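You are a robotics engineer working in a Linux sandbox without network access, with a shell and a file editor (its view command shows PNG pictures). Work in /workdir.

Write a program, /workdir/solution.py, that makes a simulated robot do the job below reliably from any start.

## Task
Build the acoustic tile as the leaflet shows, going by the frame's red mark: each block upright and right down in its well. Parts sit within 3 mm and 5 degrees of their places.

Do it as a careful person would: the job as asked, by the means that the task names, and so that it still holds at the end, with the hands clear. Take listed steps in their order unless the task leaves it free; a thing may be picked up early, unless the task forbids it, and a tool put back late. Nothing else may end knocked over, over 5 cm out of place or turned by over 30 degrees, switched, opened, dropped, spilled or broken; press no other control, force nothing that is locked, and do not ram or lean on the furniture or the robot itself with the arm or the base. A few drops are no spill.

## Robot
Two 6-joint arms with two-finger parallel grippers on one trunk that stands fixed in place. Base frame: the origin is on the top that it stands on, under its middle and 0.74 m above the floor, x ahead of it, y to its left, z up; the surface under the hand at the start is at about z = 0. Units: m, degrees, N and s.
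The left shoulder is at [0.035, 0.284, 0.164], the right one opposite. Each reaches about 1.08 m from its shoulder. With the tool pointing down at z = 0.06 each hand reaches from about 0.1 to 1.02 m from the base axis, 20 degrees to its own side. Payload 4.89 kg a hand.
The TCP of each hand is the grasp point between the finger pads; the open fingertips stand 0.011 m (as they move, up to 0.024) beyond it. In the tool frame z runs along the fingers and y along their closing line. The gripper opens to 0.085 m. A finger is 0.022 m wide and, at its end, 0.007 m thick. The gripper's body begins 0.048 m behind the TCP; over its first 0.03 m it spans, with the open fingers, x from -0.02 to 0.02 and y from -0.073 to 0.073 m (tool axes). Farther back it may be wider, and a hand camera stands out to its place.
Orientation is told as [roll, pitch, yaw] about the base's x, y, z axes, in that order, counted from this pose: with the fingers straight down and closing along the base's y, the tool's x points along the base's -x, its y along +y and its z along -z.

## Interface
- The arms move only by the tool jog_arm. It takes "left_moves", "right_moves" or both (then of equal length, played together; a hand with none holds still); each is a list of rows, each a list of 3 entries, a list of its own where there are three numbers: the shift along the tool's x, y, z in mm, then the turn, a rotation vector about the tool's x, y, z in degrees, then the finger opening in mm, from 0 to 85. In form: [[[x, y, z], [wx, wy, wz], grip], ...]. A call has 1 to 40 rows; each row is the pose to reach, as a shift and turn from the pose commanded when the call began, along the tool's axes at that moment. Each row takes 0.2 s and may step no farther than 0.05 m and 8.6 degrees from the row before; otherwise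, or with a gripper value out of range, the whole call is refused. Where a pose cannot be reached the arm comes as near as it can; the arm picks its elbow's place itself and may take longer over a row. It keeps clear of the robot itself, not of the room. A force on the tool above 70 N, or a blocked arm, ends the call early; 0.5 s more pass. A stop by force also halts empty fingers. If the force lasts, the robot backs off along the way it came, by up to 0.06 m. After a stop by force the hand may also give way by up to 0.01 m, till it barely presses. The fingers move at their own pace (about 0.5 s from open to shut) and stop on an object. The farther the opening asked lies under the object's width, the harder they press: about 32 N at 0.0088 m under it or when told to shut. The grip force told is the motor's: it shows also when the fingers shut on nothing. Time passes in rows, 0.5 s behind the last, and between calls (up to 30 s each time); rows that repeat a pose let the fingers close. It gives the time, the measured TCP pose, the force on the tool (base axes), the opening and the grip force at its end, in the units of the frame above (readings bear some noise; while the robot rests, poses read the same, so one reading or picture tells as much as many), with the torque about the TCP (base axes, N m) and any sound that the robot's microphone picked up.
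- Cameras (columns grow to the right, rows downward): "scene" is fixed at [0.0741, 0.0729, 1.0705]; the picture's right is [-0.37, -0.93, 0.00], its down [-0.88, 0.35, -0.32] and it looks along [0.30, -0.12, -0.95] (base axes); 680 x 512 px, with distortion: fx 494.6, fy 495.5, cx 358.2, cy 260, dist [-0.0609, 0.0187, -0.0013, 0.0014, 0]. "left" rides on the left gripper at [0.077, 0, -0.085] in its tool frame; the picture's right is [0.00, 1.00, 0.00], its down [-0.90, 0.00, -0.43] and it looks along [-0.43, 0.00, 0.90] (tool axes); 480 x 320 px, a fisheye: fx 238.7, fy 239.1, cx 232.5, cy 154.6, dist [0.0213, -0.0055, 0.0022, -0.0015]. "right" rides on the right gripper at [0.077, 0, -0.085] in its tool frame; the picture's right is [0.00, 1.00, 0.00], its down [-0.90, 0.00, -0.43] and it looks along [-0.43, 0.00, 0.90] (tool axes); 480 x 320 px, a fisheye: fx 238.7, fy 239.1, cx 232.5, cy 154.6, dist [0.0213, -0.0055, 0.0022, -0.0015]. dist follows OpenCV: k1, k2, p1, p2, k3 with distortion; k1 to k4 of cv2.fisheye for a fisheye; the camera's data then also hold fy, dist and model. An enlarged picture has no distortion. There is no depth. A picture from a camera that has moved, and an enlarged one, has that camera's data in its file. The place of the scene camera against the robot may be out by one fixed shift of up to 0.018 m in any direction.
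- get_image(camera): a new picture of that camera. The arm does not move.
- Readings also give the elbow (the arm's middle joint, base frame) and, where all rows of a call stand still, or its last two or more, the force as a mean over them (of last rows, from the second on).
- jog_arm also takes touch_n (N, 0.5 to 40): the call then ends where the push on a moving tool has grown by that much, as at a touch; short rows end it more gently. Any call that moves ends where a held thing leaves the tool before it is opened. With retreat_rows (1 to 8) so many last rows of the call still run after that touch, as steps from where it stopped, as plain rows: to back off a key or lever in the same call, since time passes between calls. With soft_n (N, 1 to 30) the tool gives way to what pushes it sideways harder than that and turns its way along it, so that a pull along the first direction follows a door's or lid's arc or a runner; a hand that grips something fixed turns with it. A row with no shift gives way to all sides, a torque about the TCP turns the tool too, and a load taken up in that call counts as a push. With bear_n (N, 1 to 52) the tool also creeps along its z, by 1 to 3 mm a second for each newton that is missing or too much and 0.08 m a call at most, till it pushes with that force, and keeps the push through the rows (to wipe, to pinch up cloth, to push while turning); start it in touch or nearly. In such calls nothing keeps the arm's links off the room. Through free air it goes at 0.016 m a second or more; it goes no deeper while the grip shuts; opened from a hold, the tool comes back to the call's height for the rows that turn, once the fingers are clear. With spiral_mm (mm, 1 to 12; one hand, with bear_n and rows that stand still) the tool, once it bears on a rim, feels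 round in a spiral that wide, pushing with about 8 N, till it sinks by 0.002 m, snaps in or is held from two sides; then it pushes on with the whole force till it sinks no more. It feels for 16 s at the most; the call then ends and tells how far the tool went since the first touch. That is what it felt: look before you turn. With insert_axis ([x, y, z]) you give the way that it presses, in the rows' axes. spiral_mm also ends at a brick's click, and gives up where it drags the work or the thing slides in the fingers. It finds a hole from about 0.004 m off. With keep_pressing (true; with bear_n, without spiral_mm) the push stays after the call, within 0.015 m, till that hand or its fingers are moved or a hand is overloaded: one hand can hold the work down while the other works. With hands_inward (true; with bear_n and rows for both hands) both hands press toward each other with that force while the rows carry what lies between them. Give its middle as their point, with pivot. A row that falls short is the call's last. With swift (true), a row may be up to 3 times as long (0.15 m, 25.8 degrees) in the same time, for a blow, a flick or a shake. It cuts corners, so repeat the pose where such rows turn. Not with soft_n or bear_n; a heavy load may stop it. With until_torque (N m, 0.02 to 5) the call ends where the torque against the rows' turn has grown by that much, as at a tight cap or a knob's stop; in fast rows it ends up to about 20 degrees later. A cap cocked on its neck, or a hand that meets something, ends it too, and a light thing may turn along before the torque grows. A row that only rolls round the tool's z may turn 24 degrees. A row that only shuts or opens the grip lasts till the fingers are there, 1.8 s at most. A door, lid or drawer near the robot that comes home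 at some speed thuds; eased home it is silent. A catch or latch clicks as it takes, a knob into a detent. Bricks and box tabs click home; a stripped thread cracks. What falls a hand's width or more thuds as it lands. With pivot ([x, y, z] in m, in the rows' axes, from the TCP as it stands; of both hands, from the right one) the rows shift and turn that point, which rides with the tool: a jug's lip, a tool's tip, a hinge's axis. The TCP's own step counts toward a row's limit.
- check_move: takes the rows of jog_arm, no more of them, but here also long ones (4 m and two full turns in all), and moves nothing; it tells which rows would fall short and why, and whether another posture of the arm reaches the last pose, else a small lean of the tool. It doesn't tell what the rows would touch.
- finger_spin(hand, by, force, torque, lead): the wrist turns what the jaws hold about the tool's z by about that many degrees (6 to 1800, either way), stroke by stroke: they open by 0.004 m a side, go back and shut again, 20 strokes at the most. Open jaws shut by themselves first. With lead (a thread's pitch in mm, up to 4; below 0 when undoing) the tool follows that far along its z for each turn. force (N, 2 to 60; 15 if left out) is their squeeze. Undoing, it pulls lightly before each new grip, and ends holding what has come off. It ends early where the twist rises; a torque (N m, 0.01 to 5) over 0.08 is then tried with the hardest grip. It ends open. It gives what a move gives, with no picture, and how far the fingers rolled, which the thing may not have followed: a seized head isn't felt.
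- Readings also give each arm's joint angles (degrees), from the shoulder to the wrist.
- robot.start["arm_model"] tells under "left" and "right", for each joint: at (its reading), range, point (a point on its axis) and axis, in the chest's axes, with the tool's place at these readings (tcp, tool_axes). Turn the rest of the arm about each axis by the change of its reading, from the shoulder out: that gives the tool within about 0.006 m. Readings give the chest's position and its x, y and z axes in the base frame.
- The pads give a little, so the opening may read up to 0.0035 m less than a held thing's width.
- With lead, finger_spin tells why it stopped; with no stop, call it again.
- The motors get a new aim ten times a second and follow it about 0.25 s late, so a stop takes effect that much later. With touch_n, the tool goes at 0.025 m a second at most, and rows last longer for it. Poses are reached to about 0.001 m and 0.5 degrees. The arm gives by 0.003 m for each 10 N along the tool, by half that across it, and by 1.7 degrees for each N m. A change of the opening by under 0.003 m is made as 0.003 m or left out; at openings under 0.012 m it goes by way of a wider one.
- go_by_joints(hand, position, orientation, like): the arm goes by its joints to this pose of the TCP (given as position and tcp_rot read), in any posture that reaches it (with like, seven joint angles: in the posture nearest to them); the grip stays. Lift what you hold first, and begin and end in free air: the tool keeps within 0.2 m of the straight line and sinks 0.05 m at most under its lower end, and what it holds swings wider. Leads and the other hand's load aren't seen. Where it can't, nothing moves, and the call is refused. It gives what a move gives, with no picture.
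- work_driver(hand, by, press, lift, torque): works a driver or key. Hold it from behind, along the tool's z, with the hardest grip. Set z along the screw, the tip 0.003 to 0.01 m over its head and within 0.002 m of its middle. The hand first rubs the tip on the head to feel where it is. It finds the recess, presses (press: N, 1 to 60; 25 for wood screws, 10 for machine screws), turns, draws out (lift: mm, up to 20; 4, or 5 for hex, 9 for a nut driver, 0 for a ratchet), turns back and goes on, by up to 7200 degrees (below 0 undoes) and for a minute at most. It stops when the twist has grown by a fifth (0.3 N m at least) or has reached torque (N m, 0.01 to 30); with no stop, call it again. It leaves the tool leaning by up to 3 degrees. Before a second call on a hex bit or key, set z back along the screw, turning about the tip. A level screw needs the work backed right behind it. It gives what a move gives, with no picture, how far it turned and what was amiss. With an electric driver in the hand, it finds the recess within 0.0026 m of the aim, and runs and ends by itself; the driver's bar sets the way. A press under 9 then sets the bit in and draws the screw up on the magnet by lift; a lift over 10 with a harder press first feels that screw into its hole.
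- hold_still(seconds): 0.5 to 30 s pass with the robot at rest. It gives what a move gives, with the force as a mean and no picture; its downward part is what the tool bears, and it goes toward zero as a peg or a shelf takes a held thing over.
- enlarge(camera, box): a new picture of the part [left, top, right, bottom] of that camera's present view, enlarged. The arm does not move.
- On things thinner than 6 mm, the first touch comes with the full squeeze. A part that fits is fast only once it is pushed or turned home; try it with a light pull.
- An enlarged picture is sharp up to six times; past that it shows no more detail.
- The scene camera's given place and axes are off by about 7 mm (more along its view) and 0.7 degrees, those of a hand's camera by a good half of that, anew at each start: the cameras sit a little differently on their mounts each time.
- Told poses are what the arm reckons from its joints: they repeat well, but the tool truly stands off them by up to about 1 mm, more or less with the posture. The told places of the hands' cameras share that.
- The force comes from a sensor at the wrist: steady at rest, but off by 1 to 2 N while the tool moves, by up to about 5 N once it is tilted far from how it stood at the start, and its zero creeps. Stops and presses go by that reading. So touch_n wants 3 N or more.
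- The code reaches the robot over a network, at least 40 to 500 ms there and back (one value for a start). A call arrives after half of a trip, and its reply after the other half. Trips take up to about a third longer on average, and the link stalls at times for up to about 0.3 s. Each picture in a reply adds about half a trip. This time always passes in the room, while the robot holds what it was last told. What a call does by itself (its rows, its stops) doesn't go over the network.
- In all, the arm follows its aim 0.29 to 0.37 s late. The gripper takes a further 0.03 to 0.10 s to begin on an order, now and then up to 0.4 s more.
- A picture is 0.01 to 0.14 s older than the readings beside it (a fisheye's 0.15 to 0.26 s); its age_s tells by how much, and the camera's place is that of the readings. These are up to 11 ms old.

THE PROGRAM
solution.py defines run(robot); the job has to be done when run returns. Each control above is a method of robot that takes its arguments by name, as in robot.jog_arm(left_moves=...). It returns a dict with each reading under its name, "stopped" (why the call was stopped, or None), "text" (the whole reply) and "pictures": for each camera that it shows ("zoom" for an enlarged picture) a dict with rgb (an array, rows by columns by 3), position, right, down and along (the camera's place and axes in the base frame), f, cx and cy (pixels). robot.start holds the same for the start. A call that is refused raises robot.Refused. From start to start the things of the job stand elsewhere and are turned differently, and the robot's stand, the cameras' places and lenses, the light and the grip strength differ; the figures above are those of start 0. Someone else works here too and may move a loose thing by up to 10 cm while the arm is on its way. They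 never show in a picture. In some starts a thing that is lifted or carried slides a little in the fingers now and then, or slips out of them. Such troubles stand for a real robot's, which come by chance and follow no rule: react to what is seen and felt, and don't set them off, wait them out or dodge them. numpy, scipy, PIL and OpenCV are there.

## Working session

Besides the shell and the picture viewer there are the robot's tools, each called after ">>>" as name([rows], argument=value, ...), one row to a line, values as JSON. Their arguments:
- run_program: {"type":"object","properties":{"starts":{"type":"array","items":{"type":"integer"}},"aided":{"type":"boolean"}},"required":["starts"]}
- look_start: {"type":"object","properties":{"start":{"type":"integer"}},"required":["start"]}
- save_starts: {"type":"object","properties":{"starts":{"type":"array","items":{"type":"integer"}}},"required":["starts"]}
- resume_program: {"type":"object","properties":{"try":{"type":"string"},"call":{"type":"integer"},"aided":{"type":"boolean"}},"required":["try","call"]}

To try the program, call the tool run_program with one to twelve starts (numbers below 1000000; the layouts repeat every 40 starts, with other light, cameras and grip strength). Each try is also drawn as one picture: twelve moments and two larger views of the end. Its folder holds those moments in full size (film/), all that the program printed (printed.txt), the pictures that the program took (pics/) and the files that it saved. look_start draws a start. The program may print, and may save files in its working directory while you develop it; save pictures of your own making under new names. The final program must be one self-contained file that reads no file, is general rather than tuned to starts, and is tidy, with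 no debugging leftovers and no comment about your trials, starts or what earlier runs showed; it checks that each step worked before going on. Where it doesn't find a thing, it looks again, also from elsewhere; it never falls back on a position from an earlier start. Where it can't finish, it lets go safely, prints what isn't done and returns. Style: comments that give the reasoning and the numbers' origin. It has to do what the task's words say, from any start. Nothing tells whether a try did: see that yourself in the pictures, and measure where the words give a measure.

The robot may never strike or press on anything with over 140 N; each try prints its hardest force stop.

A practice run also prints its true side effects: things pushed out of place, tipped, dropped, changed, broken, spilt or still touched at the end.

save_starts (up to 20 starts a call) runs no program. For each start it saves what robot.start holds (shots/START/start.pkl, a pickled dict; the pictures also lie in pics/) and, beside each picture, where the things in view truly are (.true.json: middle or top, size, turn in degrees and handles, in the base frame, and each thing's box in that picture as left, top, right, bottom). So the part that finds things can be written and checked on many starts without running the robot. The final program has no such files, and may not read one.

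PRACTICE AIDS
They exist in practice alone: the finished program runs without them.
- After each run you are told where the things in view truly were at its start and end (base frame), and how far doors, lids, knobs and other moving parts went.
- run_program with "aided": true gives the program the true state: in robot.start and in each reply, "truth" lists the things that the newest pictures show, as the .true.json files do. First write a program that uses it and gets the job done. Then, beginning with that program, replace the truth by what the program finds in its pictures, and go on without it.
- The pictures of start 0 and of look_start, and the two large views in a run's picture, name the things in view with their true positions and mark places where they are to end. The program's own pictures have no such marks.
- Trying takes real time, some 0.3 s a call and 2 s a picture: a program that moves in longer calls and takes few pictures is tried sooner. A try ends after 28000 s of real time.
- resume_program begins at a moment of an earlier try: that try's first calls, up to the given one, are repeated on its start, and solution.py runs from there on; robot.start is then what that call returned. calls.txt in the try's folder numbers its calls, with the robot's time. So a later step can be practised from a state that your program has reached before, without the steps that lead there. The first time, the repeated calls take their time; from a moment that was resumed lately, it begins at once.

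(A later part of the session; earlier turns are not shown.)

```bash
cd /workdir && grep -v "^\[.*STOP.*changed by as much" runs/011_start1/printed.txt | cut -c1-170 | sed -n 5,135p | grep -v picked
```

```text
[  62.5 #34] survey 16 missing [] cr bl or br br or bl cr or br cr bl bl cr br or clutter 1
[  62.5 #35] plan  2.6s right cream@[263.2, -341.0, 18.7] tilt0.0 yaw85 cost 4.1 tilt 10 yaw -5 open 56 held [-0.0, 0.0, 26.4]
[  84.5 #45]   held moved [0.4, -1.0, -0.9] turn 0.3 merit 1.00 in tool [-0.3, -1.0, 26.8] ERR[-0.7, -0.7, -0.2] truetilt 0
[  84.5 #45]   frame [339.6, 49.0, 0.6] 0.0 share 1.00 seen 31
[  92.1 #49]   lowered [-0.1, -0.3, 0.4] 0.4 [0.4, -0.3, 0.5] 0.04
[  95.6 #52]   let go; filled 1 loose 15  
[ 103.9 #54] plan  3.1s left cream@[339.5, 360.2, 19.6] tilt0.0 yaw5 cost 5.1 tilt 0 yaw 5 open 49 held [0.0, 0.0, 24.6]
[ 120.7 #64]   held moved [-0.9, 0.6, 0.5] turn 0.3 merit 0.95 in tool [0.4, 0.6, 24.9] ERR[-0.1, 1.0, -0.3] truetilt 0
[ 120.7 #64]   frame [340.4, 50.7, -0.1] -0.2 share 1.00 seen 46
[ 128.5 #68]   lowered [-0.1, 0.3, -0.2] 0.5 [0.2, 0.2, 0.4] 0.04
[ 132.0 #71]   let go; filled 2 loose 14  
[ 132.0 #72] plan  1.9s left cream@[263.4, 440.6, 20.1] tilt0.0 yaw0 cost 4.4 tilt 10 yaw 0 open 56 held [0.0, 0.0, 26.4]
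[ 151.9 #82]   held moved [0.0, 0.4, 0.6] turn 0.1 merit 1.00 in tool [0.6, 0.4, 27.7] ERR[1.1, 0.4, -1.6] truetilt 0
[ 151.9 #82]   frame [340.4, 50.8, 0.1] -0.2 share 0.99 seen 91
[ 161.7 #87]   lowered [-0.1, 0.2, -1.2] 0.5 [0.6, 0.0, 0.3] 0.04
[ 165.2 #90]   let go; filled 3 loose 13  
[ 171.5 #92] plan  1.2s right cream@[340.0, -180.9, 18.9] tilt0.0 yaw6 cost 6.8 tilt 10 yaw 6 open 49 held [-0.0, 0.0, 26.4]
[ 187.8 #102]   held moved [0.7, -1.3, -3.5] turn 1.7 merit 0.89 in tool [1.7, -1.3, 21.2] ERR[-1.5, -1.3, 3.6] truetilt 0
[ 187.8 #102]   frame [339.9, 48.6, 0.0] 0.1 share 0.95 seen 91
[ 191.8 #105]   held moved [-1.6, -0.2, 3.9] turn 1.0 merit 0.94 in tool [0.1, -1.5, 25.2] ERR[-0.6, -1.3, -1.2] truetilt 2
[ 199.1 #108]   lowered [-0.2, 0.0, -0.3] 0.1 [0.6, 1.1, 1.5] 0.04
[ 202.8 #111]   let go; filled 3 loose 13  
[ 202.8 #112] plan  0.6s right cream@[399.6, 191.4, 14.7] tilt0.0 yaw0 cost 2.4 tilt 0 yaw 90 open 56 held [0.0, 0.0, 24.6]
[ 220.4 #122]   held moved [-0.5, -0.2, 0.1] turn 1.4 merit 0.89 in tool [-0.6, -0.2, 25.0] ERR[0.9, -1.5, -0.5] truetilt 1
[ 220.4 #122]   frame [340.5, 48.3, 0.7] 0.1 share 0.99 seen 67
[ 228.0 #125]   lowered [-0.0, -0.1, -0.5] 0.2 [0.9, 0.8, 1.5] 0.04
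[ 231.5 #128]   let go; filled 4 loose 12  
[ 231.5 #129] plan  0.4s right orange@[262.4, -181.3, 27.8] tilt0.0 yaw-6 cost 1.4 tilt 0 yaw -6 open 56 held [0.0, 0.0, 19.6]
[ 249.6 #139]   held moved [-0.1, -1.3, 1.0] turn 0.2 merit 1.00 in tool [0.5, -1.3, 20.0] ERR[-0.4, -1.7, -0.3] truetilt 0
[ 249.6 #139]   frame [339.9, 48.7, -0.0] 0.2 share 0.98 seen 96
[ 260.8 #145]   lowered [0.3, 0.2, -0.6] 0.3 [0.3, 0.4, 2.0] 0.04
[ 264.5 #148]   let go; filled 5 loose 11  
[ 264.5 #149] plan  0.4s right orange@[340.4, -340.9, 28.7] tilt0.0 yaw3 cost 2.3 tilt 0 yaw 3 open 56 held [0.0, 0.0, 31.1]
[ 282.7 #159]   held moved [-0.7, -1.3, 0.8] turn 0.3 merit 1.00 in tool [0.1, -1.3, 31.4] ERR[-0.4, -1.5, -0.5] truetilt 1
[ 282.7 #159]   frame [340.1, 48.9, 0.0] 0.1 share 0.95 seen 79
[ 290.8 #162]   lowered [0.4, -0.1, -0.6] 0.5 [1.1, 0.4, 1.3] 0.04
[ 294.6 #165]   let go; filled 6 loose 10  
[ 300.2 #167] plan  0.3s left orange@[262.8, 280.3, 29.1] tilt0.0 yaw-2 cost 2.8 tilt 0 yaw -2 open 56 held [0.0, 0.0, 19.6]
[ 317.0 #177]   held moved [-0.5, 0.1, 0.3] turn 0.2 merit 1.00 in tool [0.6, 0.1, 20.3] ERR[0.8, 0.9, -0.8] truetilt 0
[ 317.0 #177]   frame [340.5, 50.5, 0.1] -0.2 share 0.96 seen 48
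[ 325.2 #180]   lowered [-0.3, 0.1, -0.2] 0.4 [0.3, 0.3, 0.2] 0.04
[ 329.0 #183]   let go; filled 7 loose 9  
[ 329.0 #184] plan  0.3s left orange@[340.1, 440.2, 29.7] tilt0.0 yaw1 cost 1.7 tilt 0 yaw 1 open 56 held [0.0, 0.0, 19.6]
[ 347.9 #194]   held moved [-0.4, 0.2, 0.3] turn 0.1 merit 1.00 in tool [-0.7, 0.2, 20.8] ERR[0.6, 0.2, -0.7] truetilt 0
[ 347.9 #194]   frame [340.2, 50.6, 0.0] -0.3 share 0.97 seen 78
[ 355.1 #197]   lowered [-0.0, 0.5, -0.3] 0.1 [0.2, 0.3, 0.3] 0.04
[ 358.8 #200]   let go; filled 8 loose 8  
[ 358.8 #201] plan  0.4s left blue@[339.6, 280.4, 40.1] tilt0.0 yaw-0 cost 1.2 tilt 0 yaw -0 open 56 held [0.0, 0.0, 29.6]
[ 375.3 #211]   held moved [-0.1, 0.2, 0.3] turn 0.1 merit 0.96 in tool [-0.4, 0.2, 30.7] ERR[0.4, 1.0, -0.4] truetilt 0
[ 375.3 #211]   frame [340.4, 50.7, 0.2] -0.2 share 0.97 seen 127
[ 383.1 #214]   lowered [-0.1, 0.2, -0.4] 0.3 [0.7, 0.3, 0.5] 0.04
[ 386.9 #217]   let go; filled 9 loose 7  
[ 386.9 #218] plan  0.9s left blue@[417.4, 360.0, 39.8] tilt0.0 yaw4 cost 2.1 tilt 0 yaw 4 open 56 held [0.0, 0.0, 41.1]
[ 405.2 #228]   held moved [0.2, 0.8, -1.2] turn 0.2 merit 1.00 in tool [0.5, 0.8, 41.4] ERR[0.4, 0.4, 0.8] truetilt 0
[ 405.2 #228]   frame [340.3, 50.6, 0.1] -0.1 share 0.93 seen 103
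[ 416.4 #233]   lowered [0.1, -0.1, 0.6] 0.3 [0.7, 0.6, 0.8] 0.04
[ 419.9 #236]   let go; filled 10 loose 6  
[ 425.2 #238] plan  0.4s right blue@[339.5, -261.3, 40.0] tilt0.0 yaw-1 cost 2.9 tilt 0 yaw -1 open 56 held [0.0, 0.0, 29.6]
[ 442.2 #248]   held moved [-0.3, -1.1, 0.7] turn 0.1 merit 1.00 in tool [0.6, -1.1, 29.4] ERR[-0.3, -1.0, -1.0] truetilt 0
[ 442.2 #248]   frame [339.9, 48.9, -0.3] 0.3 share 0.94 seen 118
[ 450.2 #251]   lowered [-0.2, 0.0, 2.9] 0.2 [-0.2, -0.5, -1.4] 0.04
[ 453.9 #254]   let go; filled 11 loose 5  
[ 453.9 #255] plan  0.6s right blue@[417.6, -180.7, 38.8] tilt0.0 yaw4 cost 2.0 tilt 0 yaw 4 open 56 held [0.0, 0.0, 41.1]
[ 471.7 #265]   held moved [-0.5, -1.1, 0.8] turn 0.2 merit 0.96 in tool [0.1, -1.1, 41.9] ERR[0.4, -0.6, -0.9] truetilt 0
[ 471.7 #265]   frame [340.1, 49.3, 0.3] 0.1 share 0.90 seen 71
[ 483.0 #270]   lowered [0.2, 0.1, -0.9] 0.3 [1.6, -1.0, 0.7] 0.04
[ 486.6 #273]   let go; filled 12 loose 4  
[ 486.6 #274] plan  0.6s right brown@[416.9, -261.3, 49.2] tilt0.0 yaw6 cost 1.4 tilt 0 yaw 6 open 56 held [0.0, 0.0, 39.6]
[ 505.0 #284]   held moved [-0.8, -1.2, 0.3] turn 0.2 merit 1.00 in tool [-0.9, -1.2, 39.4] ERR[0.4, -1.2, -0.4] truetilt 0
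[ 505.0 #284]   frame [340.4, 49.1, 0.1] 0.2 share 0.95 seen 139
[ 513.7 #287]   lowered [-0.3, 0.1, -0.5] 0.2 [1.1, 0.3, 0.3] 0.04
[ 517.5 #290]   let go; filled 13 loose 3  
[ 517.5 #291] plan  0.5s right brown@[417.1, -341.5, 49.1] tilt0.0 yaw-1 cost 1.7 tilt 0 yaw -1 open 56 held [0.0, 0.0, 39.6]
[ 536.3 #301]   held moved [-0.3, -1.0, -0.0] turn 0.2 merit 1.00 in tool [0.6, -1.0, 39.9] ERR[-0.2, -0.8, -0.4] truetilt 0
[ 536.3 #301]   frame [340.3, 49.4, -0.2] 0.1 share 0.95 seen 174
[ 546.1 #304]   lowered [-0.2, -0.3, -0.4] 0.5 [0.7, 0.5, 1.2] 0.04
[ 549.8 #307]   let go; filled 14 loose 2  
[ 555.3 #309] plan  0.4s left brown@[417.2, 280.2, 49.5] tilt0.0 yaw4 cost 2.8 tilt 0 yaw 4 open 56 held [0.0, 0.0, 39.6]
[ 572.1 #319]   held moved [-0.1, 0.6, 0.1] turn 0.3 merit 1.00 in tool [-0.2, 0.6, 40.1] ERR[1.4, 0.5, -1.2] truetilt 0
[ 572.1 #319]   frame [340.6, 51.3, -0.3] -0.1 share 0.94 seen 189
[ 584.1 #324]   lowered [0.2, -0.2, -0.8] 0.4 [0.2, 0.3, 0.1] 0.04
[ 587.9 #327]   let go; filled 15 loose 1  
[ 587.9 #328] plan  0.5s left brown@[431.7, 445.8, 49.3] tilt0.0 yaw74 cost 1.9 tilt 0 yaw -16 open 56 held [0.0, 0.0, 39.6]
[ 607.1 #338]   held moved [-0.5, 0.1, -0.1] turn 0.4 merit 0.90 in tool [-0.5, 0.1, 39.5] ERR[0.9, 0.5, -0.9] truetilt 1
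[ 607.1 #338]   frame [340.3, 51.2, -0.1] 0.0 share 0.93 seen 86
[ 618.4 #343]   lowered [0.3, -0.1, -0.2] 0.3 [0.7, 0.0, 0.7] 0.04
[ 622.1 #346]   let go; filled 16 loose 0  
[ 625.9 #349]   frame [340.6, 51.1, -0.0] -0.1 share 0.92 seen 271
[ 629.3 #352]   frame [340.8, 51.1, -0.2] -0.1 share 0.90 seen 259
[ 633.0 #355]   frame [340.5, 51.1, 0.0] -0.1 share 0.89 seen 257
[ 636.7 #358]   frame [341.1, 51.3, -0.1] -0.1 share 0.93 seen 203
[ 640.0 #361]   frame [340.4, 51.3, -0.2] 0.0 share 0.90 seen 199
[ 640.0 #361] inspected 15
[ 640.0 #361] SEARCH ['brown'] [0.27365838 0.1180348  0.        ]
[ 643.8 #364]   discover 1 0.4s [] []
[ 649.2 #367]   discover 2 0.1s [] [(0, 3)]
[ 649.2 #367] SEARCHED, missing []
[ 654.4 #370]   frame [340.8, 51.2, 0.0] -0.1 share 0.90 seen 271
[ 658.1 #373]   frame [341.0, 51.0, -0.3] -0.1 share 0.93 seen 259
[ 661.8 #376]   frame [340.4, 50.9, -0.2] -0.1 share 0.89 seen 257
[ 665.5 #379]   frame [340.8, 51.4, -0.2] -0.1 share 0.92 seen 203
[ 668.9 #382]   frame [340.4, 51.2, -0.1] 0.0 share 0.89 seen 200
[ 668.9 #382] inspected 14
[ 668.9 #382] SEARCH ['orange', 'brown'] [0.27362803 0.11795383 0.        ]
[ 672.8 #385]   discover 1 0.5s [] [(0, 2)]
[ 678.2 #388]   discover 2 3.1s [] [(0, 3)]
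[ 678.2 #388] SEARCHED, missing []
[ 686.3 #391]   frame [340.6, 51.0, -0.1] -0.1 share 0.93 seen 271
[ 690.0 #394]   frame [341.2, 50.8, 0.0] -0.1 share 0.93 seen 259
[ 693.8 #397]   frame [340.4, 51.1, -0.1] -0.1 share 0.90 seen 257
[ 697.3 #400]   frame [340.8, 51.2, -0.0] -0.1 share 0.92 seen 203
[ 700.8 #403]   frame [340.4, 51.1, -0.2] 0.0 share 0.89 seen 202
[ 700.8 #403] inspected 15
[ 700.8 #403] SEARCH ['brown'] [0.27367016 0.1178889  0.        ]
```

```bash
cd /workdir && ls -la . src dev && wc -l src/*.py && cat dev/make.sh && cat dev/debug.py && cat src/00_head.py
```

```text
.:
total 108
drwxr-xr-x  8 agent agent  4096 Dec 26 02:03 .
drwxr-xr-x 22 root  root   4096 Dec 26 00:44 ..
drwxr-xr-x  2 agent agent  4096 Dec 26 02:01 dev
drwxr-xr-x  2 agent agent  4096 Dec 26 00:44 pics
drwxr-xr-x 21 agent agent  4096 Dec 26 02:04 runs
drwxr-xr-x 42 agent agent  4096 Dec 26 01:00 shots
-rw-r--r--  1 agent agent 76715 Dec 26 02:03 solution.py
drwxr-xr-x  2 agent agent  4096 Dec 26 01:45 src
drwxr-xr-x  3 agent agent  4096 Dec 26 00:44 start0

dev:
total 164
drwxr-xr-x 2 agent agent  4096 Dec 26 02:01 .
drwxr-xr-x 8 agent agent  4096 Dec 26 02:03 ..
-rw-r--r-- 1 agent agent  1187 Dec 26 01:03 base.py
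-rw-r--r-- 1 agent agent  5540 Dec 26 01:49 debug.py
-rw-r--r-- 1 agent agent   854 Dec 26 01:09 geo.py
-rw-r--r-- 1 agent agent  1076 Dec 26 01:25 lib.py
-rwxr-xr-x 1 agent agent   186 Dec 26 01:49 make.sh
-rw-r--r-- 1 agent agent 47475 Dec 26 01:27 mounts.pkl
-rw-r--r-- 1 agent agent  1059 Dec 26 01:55 reach.py
-rw-r--r-- 1 agent agent   942 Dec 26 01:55 rl.py
-rw-r--r-- 1 agent agent   507 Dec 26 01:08 sheet.py
-rw-r--r-- 1 agent agent  1930 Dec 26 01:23 t1.py
-rw-r--r-- 1 agent agent   424 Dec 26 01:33 t10.py
-rw-r--r-- 1 agent agent   978 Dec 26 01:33 t11.py
-rw-r--r-- 1 agent agent   999 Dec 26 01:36 t12.py
-rw-r--r-- 1 agent agent   852 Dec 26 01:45 t13.py
-rw-r--r-- 1 agent agent  1139 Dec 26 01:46 t14.py
-rw-r--r-- 1 agent agent  1776 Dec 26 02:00 t15.py
-rw-r--r-- 1 agent agent   603 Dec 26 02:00 t16.py
-rw-r--r-- 1 agent agent   889 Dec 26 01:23 t1lib.py
-rw-r--r-- 1 agent agent  1788 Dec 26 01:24 t2.py
-rw-r--r-- 1 agent agent  2288 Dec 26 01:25 t3.py
-rw-r--r-- 1 agent agent   420 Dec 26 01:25 t4.py
-rw-r--r-- 1 agent agent  1974 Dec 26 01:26 t5.py
-rw-r--r-- 1 agent agent   980 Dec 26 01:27 t6.py
-rw-r--r-- 1 agent agent  2151 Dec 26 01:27 t7.py
-rw-r--r-- 1 agent agent   807 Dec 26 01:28 t8.py
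-rw-r--r-- 1 agent agent  1641 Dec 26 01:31 t9.py
-rw-r--r-- 1 agent agent  1104 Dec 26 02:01 tones.py

src:
total 92
drwxr-xr-x 2 agent agent  4096 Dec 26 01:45 .
drwxr-xr-x 8 agent agent  4096 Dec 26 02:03 ..
-rw-r--r-- 1 agent agent  4218 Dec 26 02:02 00_head.py
-rw-r--r-- 1 agent agent 16213 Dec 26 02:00 10_core.py
-rw-r--r-- 1 agent agent  5676 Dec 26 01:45 20_frame.py
-rw-r--r-- 1 agent agent 12972 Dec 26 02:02 30_blocks.py
-rw-r--r-- 1 agent agent  6727 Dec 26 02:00 40_hand.py
-rw-r--r-- 1 agent agent 25369 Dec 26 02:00 50_job.py
   64 src/00_head.py
  325 src/10_core.py
  103 src/20_frame.py
  213 src/30_blocks.py
  127 src/40_hand.py
  488 src/50_job.py
 1320 total
#!/bin/bash
cd /workdir
cat src/[0-9]*.py > solution.py
for f in "$@"; do cat dev/$f.py >> solution.py; done
python3 -m py_compile solution.py && rm -rf __pycache__ && wc -l solution.py


# ================================================================ DEV ONLY
import pickle as _pk, time as _time, traceback as _tb
np.set_printoptions(suppress=True, linewidth=200)
_LOG, _ST = [], {"clock": 0, "truth": None, "n": 0}
def _mm(v): return np.round(np.asarray(v) * 1000, 1).tolist()
def _p(*a): print(f"[{_ST['clock']:6.1f} #{_ST['n']}]", *a, flush=True)
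def _b(b): return b and f"{b.kind}@{_mm(b.pose.at)} tilt{b.pose.tilt:.1f} yaw{heading(b.pose.axes[:,0]):.0f}"
def _true(b):
    T = [t for t in (_ST["truth"] or []) if t["name"].startswith(b.kind)]
    if not T: return ""
    t = min(T, key=lambda t: np.linalg.norm(t["centre"] - b.pose.at))
    return f" ERR{_mm(b.pose.at - t['centre'])} truetilt {t.get('tilt')}"
class _Robot:
    def __init__(s, r): s._r = r; s.start = r.start; s.Refused = r.Refused
    def __getattr__(s, n):
        def f(**k):
            r = getattr(s._r, n)(**k); _ST["n"] += 1
            _ST["clock"] = r.get("clock", _ST["clock"]); _ST["last"] = r
            if r.get("truth") and r.get("pictures"): _ST["truth"] = r["truth"]
            if n == "check_move" and ("would fall short" in r["text"] or not _ST.get("ck")): _ST["ck"] = 1; _p("check:", r["text"][:170])
            if n == "jog_arm":
                side = "left" if "left_moves" in k else "right"
                if r["stopped"]: _p("STOP", r["stopped"][:130], r[side + "_position"], r[side + "_contact_force"], r[side + "_finger_gap"])
                for key in r:
                    if "sound" in key or "heard" in key: _p("SOUND", key, r[key])
            return r
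        return f
def _wrap(owner, name, after=None, before=None):
    old = getattr(owner, name) if owner else globals()[name]
    def new(*a, **k):
        if before: before(*a, **k)
        t = _time.process_time(); out = old(*a, **k); _ST["dt"] = _time.process_time() - t
        if after: after(out, *a, **k)
        return out
    if owner: setattr(owner, name, new)
    else: globals()[name] = new
def _look(p, self, hand, part):
    _LOG.append(dict(n=_ST["n"], side=hand.side, data=_ST["last"]["pictures"]["zoom"], tool=(hand.tool.at, hand.tool.axes), gap=hand.gap,
        mount=(hand.mount.at, hand.mount.axes), wood=hand.wood, truth=_ST["last"].get("truth"), filled=dict(self.filled),
        frame=self.frame and (self.frame.at, self.frame.axes), loose=[(b.kind, b.pose.at.copy(), b.pose.axes) for b in self.loose],
        held=hand.held and (hand.held.kind, hand.held.pose.at.copy(), hand.held.pose.axes), leaflet=[(b.pose.at, b.pose.axes, b.half) for b in self.leaflet]))
_wrap(Bench, "look", _look)
_wrap(Hand, "follow", lambda ok, h, path, *a, **k: ok or _ST["last"]["stopped"] or _p("SHORT", _mm(h.tool.at - path[-1].at), _ST["last"]["text"][:200]))
_wrap(Bench, "calibrate", lambda o, s, h: _p("calibrated", h.side, _mm(h.mount.at), h.wood.round(), "frame", _mm(s.frame.at), round(heading(s.frame.axes[:, 0]), 1)))
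_wrap(Bench, "find_frame", lambda o, s, h: _p("find_frame", _mm(s.frame.at), round(heading(s.frame.axes[:, 0]), 1)))
_wrap(Bench, "survey", lambda o, s: _p("survey", len(s.loose), "missing", s.missing(), " ".join(s.pattern[c][:2] for c in CELLS), "clutter", len(s.fixtures) - 3))
_wrap(Bench, "search", lambda o, s: _p("SEARCHED, missing", s.missing()), lambda s: _p("SEARCH", s.missing(), s.last_seen))
def _disc_before(s, *a): _ST["known"] = (list(s.loose), dict(s.filled))
_wrap(Bench, "discover", lambda o, s, pics, spot: _p("  discover", len(pics), f"{_ST['dt']:.1f}s", [_b(b) + _true(b) for b in s.loose if b not in _ST["known"][0]], [c for c in s.filled if c not in _ST["known"][1]]), _disc_before)
def _rev(o, s, pics):
    gone = [_b(b) for b in _ST["known"][0] if b not in s.loose]
    if gone: _p("  GONE", gone)
_wrap(Bench, "review", _rev, _disc_before)
_wrap(Builder, "grip_for", lambda g, s, boxes, aside=False: boxes and _p("plan", "ASIDE" if aside else "", f"{_ST['dt']:.1f}s", g and f"{g.hand.side} {_b(g.box)} cost {g.cost:.1f} tilt {g.pose.tilt:.0f} yaw {g.hand.attitude(g.pose)[1]:.0f} open {g.opening*1000:.0f} held {_mm(g.held.pose.at)}"))
_wrap(Builder, "pick", lambda ok, s, g, aside: _p("  picked" if ok else "  PICK FAILED", g.hand.gap))
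def _held(b, p, box):
    _p("  held", b and f"moved {_mm((b.pose.at - box.pose.at) @ p.tool.axes)} turn {angle_between(b.pose.axes, box.pose.axes):.1f} merit {fit_block([p], b, [], (1e-4,1e-4,0,0,0,0), (0.0015,))[1]:.2f} in tool {_mm(p.tool.into(b.pose.at))}" + _true(b))
_wrap(None, "find_held", _held)
def _sf_before(s, p, others):
    pose, share, seen = fit([p], s.frame, frame_model(s.filled, others), (0.004, 0.004, 0.001, 0, 0, 1.5))
    _p("  frame", _mm(pose.at), round(heading(pose.axes[:, 0]), 1), f"share {share:.2f} seen {seen}")
_wrap(Builder, "see_frame", None, _sf_before)
_wrap(Builder, "lower", lambda short, s, h, goal: _p("  lowered", _mm(h.tool.at - goal.at), f"{angle_between(h.tool.axes, goal.axes):.1f}", _ST["last"][h.side + "_contact_force"], h.gap))
_wrap(Builder, "let_go", lambda o, s, h: _p("  let go; filled", len(s.filled), "loose", len(s.loose), "MISSING" if s.missing() else "", s.missing() or ""))
_wrap(Builder, "still_held", lambda ok, s, h: ok or _p("  SLIPPED", _mm(s.last_seen)))
_wrap(Builder, "inspect", lambda o, s: _p("inspected", len(s.filled)))
_run = run
def run(robot):
    t = _time.time()
    try: _run(_Robot(robot))
    except Exception: _tb.print_exc(file=__import__("sys").stdout)
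    finally: _pk.dump(_LOG, open("log.pkl", "wb")); _p("real", round(_time.time() - t), "cpu", round(_time.process_time()))
"""Builds the acoustic tile: sixteen blocks go into the wells of a frame as the leaflet shows.

Everything is found with the hand cameras, by fitting the edges of known shapes to the pictures.
The pattern is read from the leaflet's view from above and laid on the frame by its red mark.
Each block is looked at before it is gripped, again in the hand together with the frame (so that
the camera's errors cancel), lowered by touch, and looked at once more in its well. A block that
is not where it was is searched for, and stood up again if it has fallen over.

Units are metres, degrees and newtons, in the base frame unless told otherwise.
"""
import heapq
from functools import cached_property
from itertools import combinations, count, product

import cv2
import numpy as np
from scipy.spatial.transform import Rotation

UP = np.array([0.0, 0.0, 1.0])
DOWN = np.diag([-1.0, 1.0, -1.0])       # the tool's axes at roll = pitch = yaw = 0
CORNERS = np.array(list(product((-1.0, 1.0), repeat=3)))

# The kit, as measured in close pictures. The kinds stand in the order of the leaflet's steps.
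SIDE = 0.040
HEIGHT = {"cream": 0.030, "orange": 0.050, "blue": 0.070, "brown": 0.090}
EASED = 0.0004                          # a block's rounded edges show this much inside its size
FRAME, PITCH, WELL = 0.202, 0.0445, 0.041
FLOOR, BEVEL, RIM = 0.016, 0.028, 0.030  # heights: a well's floor, the foot of its lead-in, the top
MARK = (-0.1015, -0.0935, 0.035)        # the red bar: from x, to x, half its length
CELLS = list(product(range(4), repeat=2))   # (row, column); row 0 lies along the mark
TRAY = 0.005                            # a tray's floor over the table
SHEET, LEAN = (0.420, 0.297), 30        # the leaflet is an A3 card that leans back
PANEL = (0.010, 0.099, 0.132)           # its view from above: foot and top over the table, way to the card's middle

# Shades of each material, lit and in shadow: log(R/G) and log(G/B) against the frame's wood (which
# takes out the light's and the camera's cast), and log brightness against the picture's light parts.
PALETTE = {
    "cream": [(-0.09, -0.12, 0.15), (-0.08, -0.11, -0.15), (-0.045, -0.06, -0.65), (-0.05, -0.03, -0.35)],
    "orange": [(0.16, 0.0, 0.0), (0.30, 0.18, -0.3), (0.42, 0.20, -1.2)],
    "blue": [(-0.33, -0.47, -0.3), (-0.45, -0.57, -0.5), (-0.33, -0.49, -1.4)],
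    "brown": [(0.08, -0.14, -0.65), (0.20, -0.08, -1.6), (0.10, -0.13, -2.1)],
    "pale": [(-0.13, -0.23, 0.2), (-0.11, -0.21, -0.25), (-0.7, -0.3, -0.7)],       # white things, teal cloth
    "other": [(0.01, 0.0, 0.0), (0.02, 0.02, -0.6), (0.12, 0.20, -1.2),             # table and frame
              (-0.16, -0.30, -0.15), (-0.18, -0.37, -0.4), (-0.15, -0.30, -0.7), (-0.16, -0.34, -1.1),   # trays
              (-0.06, -0.18, -2.2), (-0.06, -0.18, -1.2), (0.45, -0.25, -0.3)]}     # the robot, the red mark
WOOD = (180, 150, 110)                  # that wood in neutral light
CLEAR_EDGE = 0.05                       # contrast that stands out from the grain of wood and camera
SURE = 0.62                             # merit of a fit: real blocks reach 0.8, chance likenesses 0.5

# Parts of a hand camera's picture to enlarge (left, top, right, bottom).
WIDE = [60, 0, 420, 200]                # the table before the fingers, about 0.5 m of it from 0.3 m up
AHEAD = [105, 0, 360, 200]              # the whole frame from 0.17 m up
NEAR = [90, 5, 375, 290]                # the fingers, what they hold and what stands round them

# The arms.
BASE = (0.06, 0.42, 0.135)              # an arm's first axis (x, |y|), and how far inside it the arm works
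FOLDED = 0.233                          # with its wrist nearer to that axis, an arm meets itself (by check_move)
ROLL = 160                              # the last joint ends at 175 degrees
OPEN, SQUEEZE = 0.085, 0.011            # full grip comes 8.8 mm under the width; the pads give 2 mm more
TOUCH = 4                               # the force reads up to 2 N off while the tool moves
ROOM = 0.02                             # kept round hand and load on the way: rows cut corners, loads may slide
TIGHT = 0.0025                          # least room at a grip: a millimetre each for arm and camera, and a little
```

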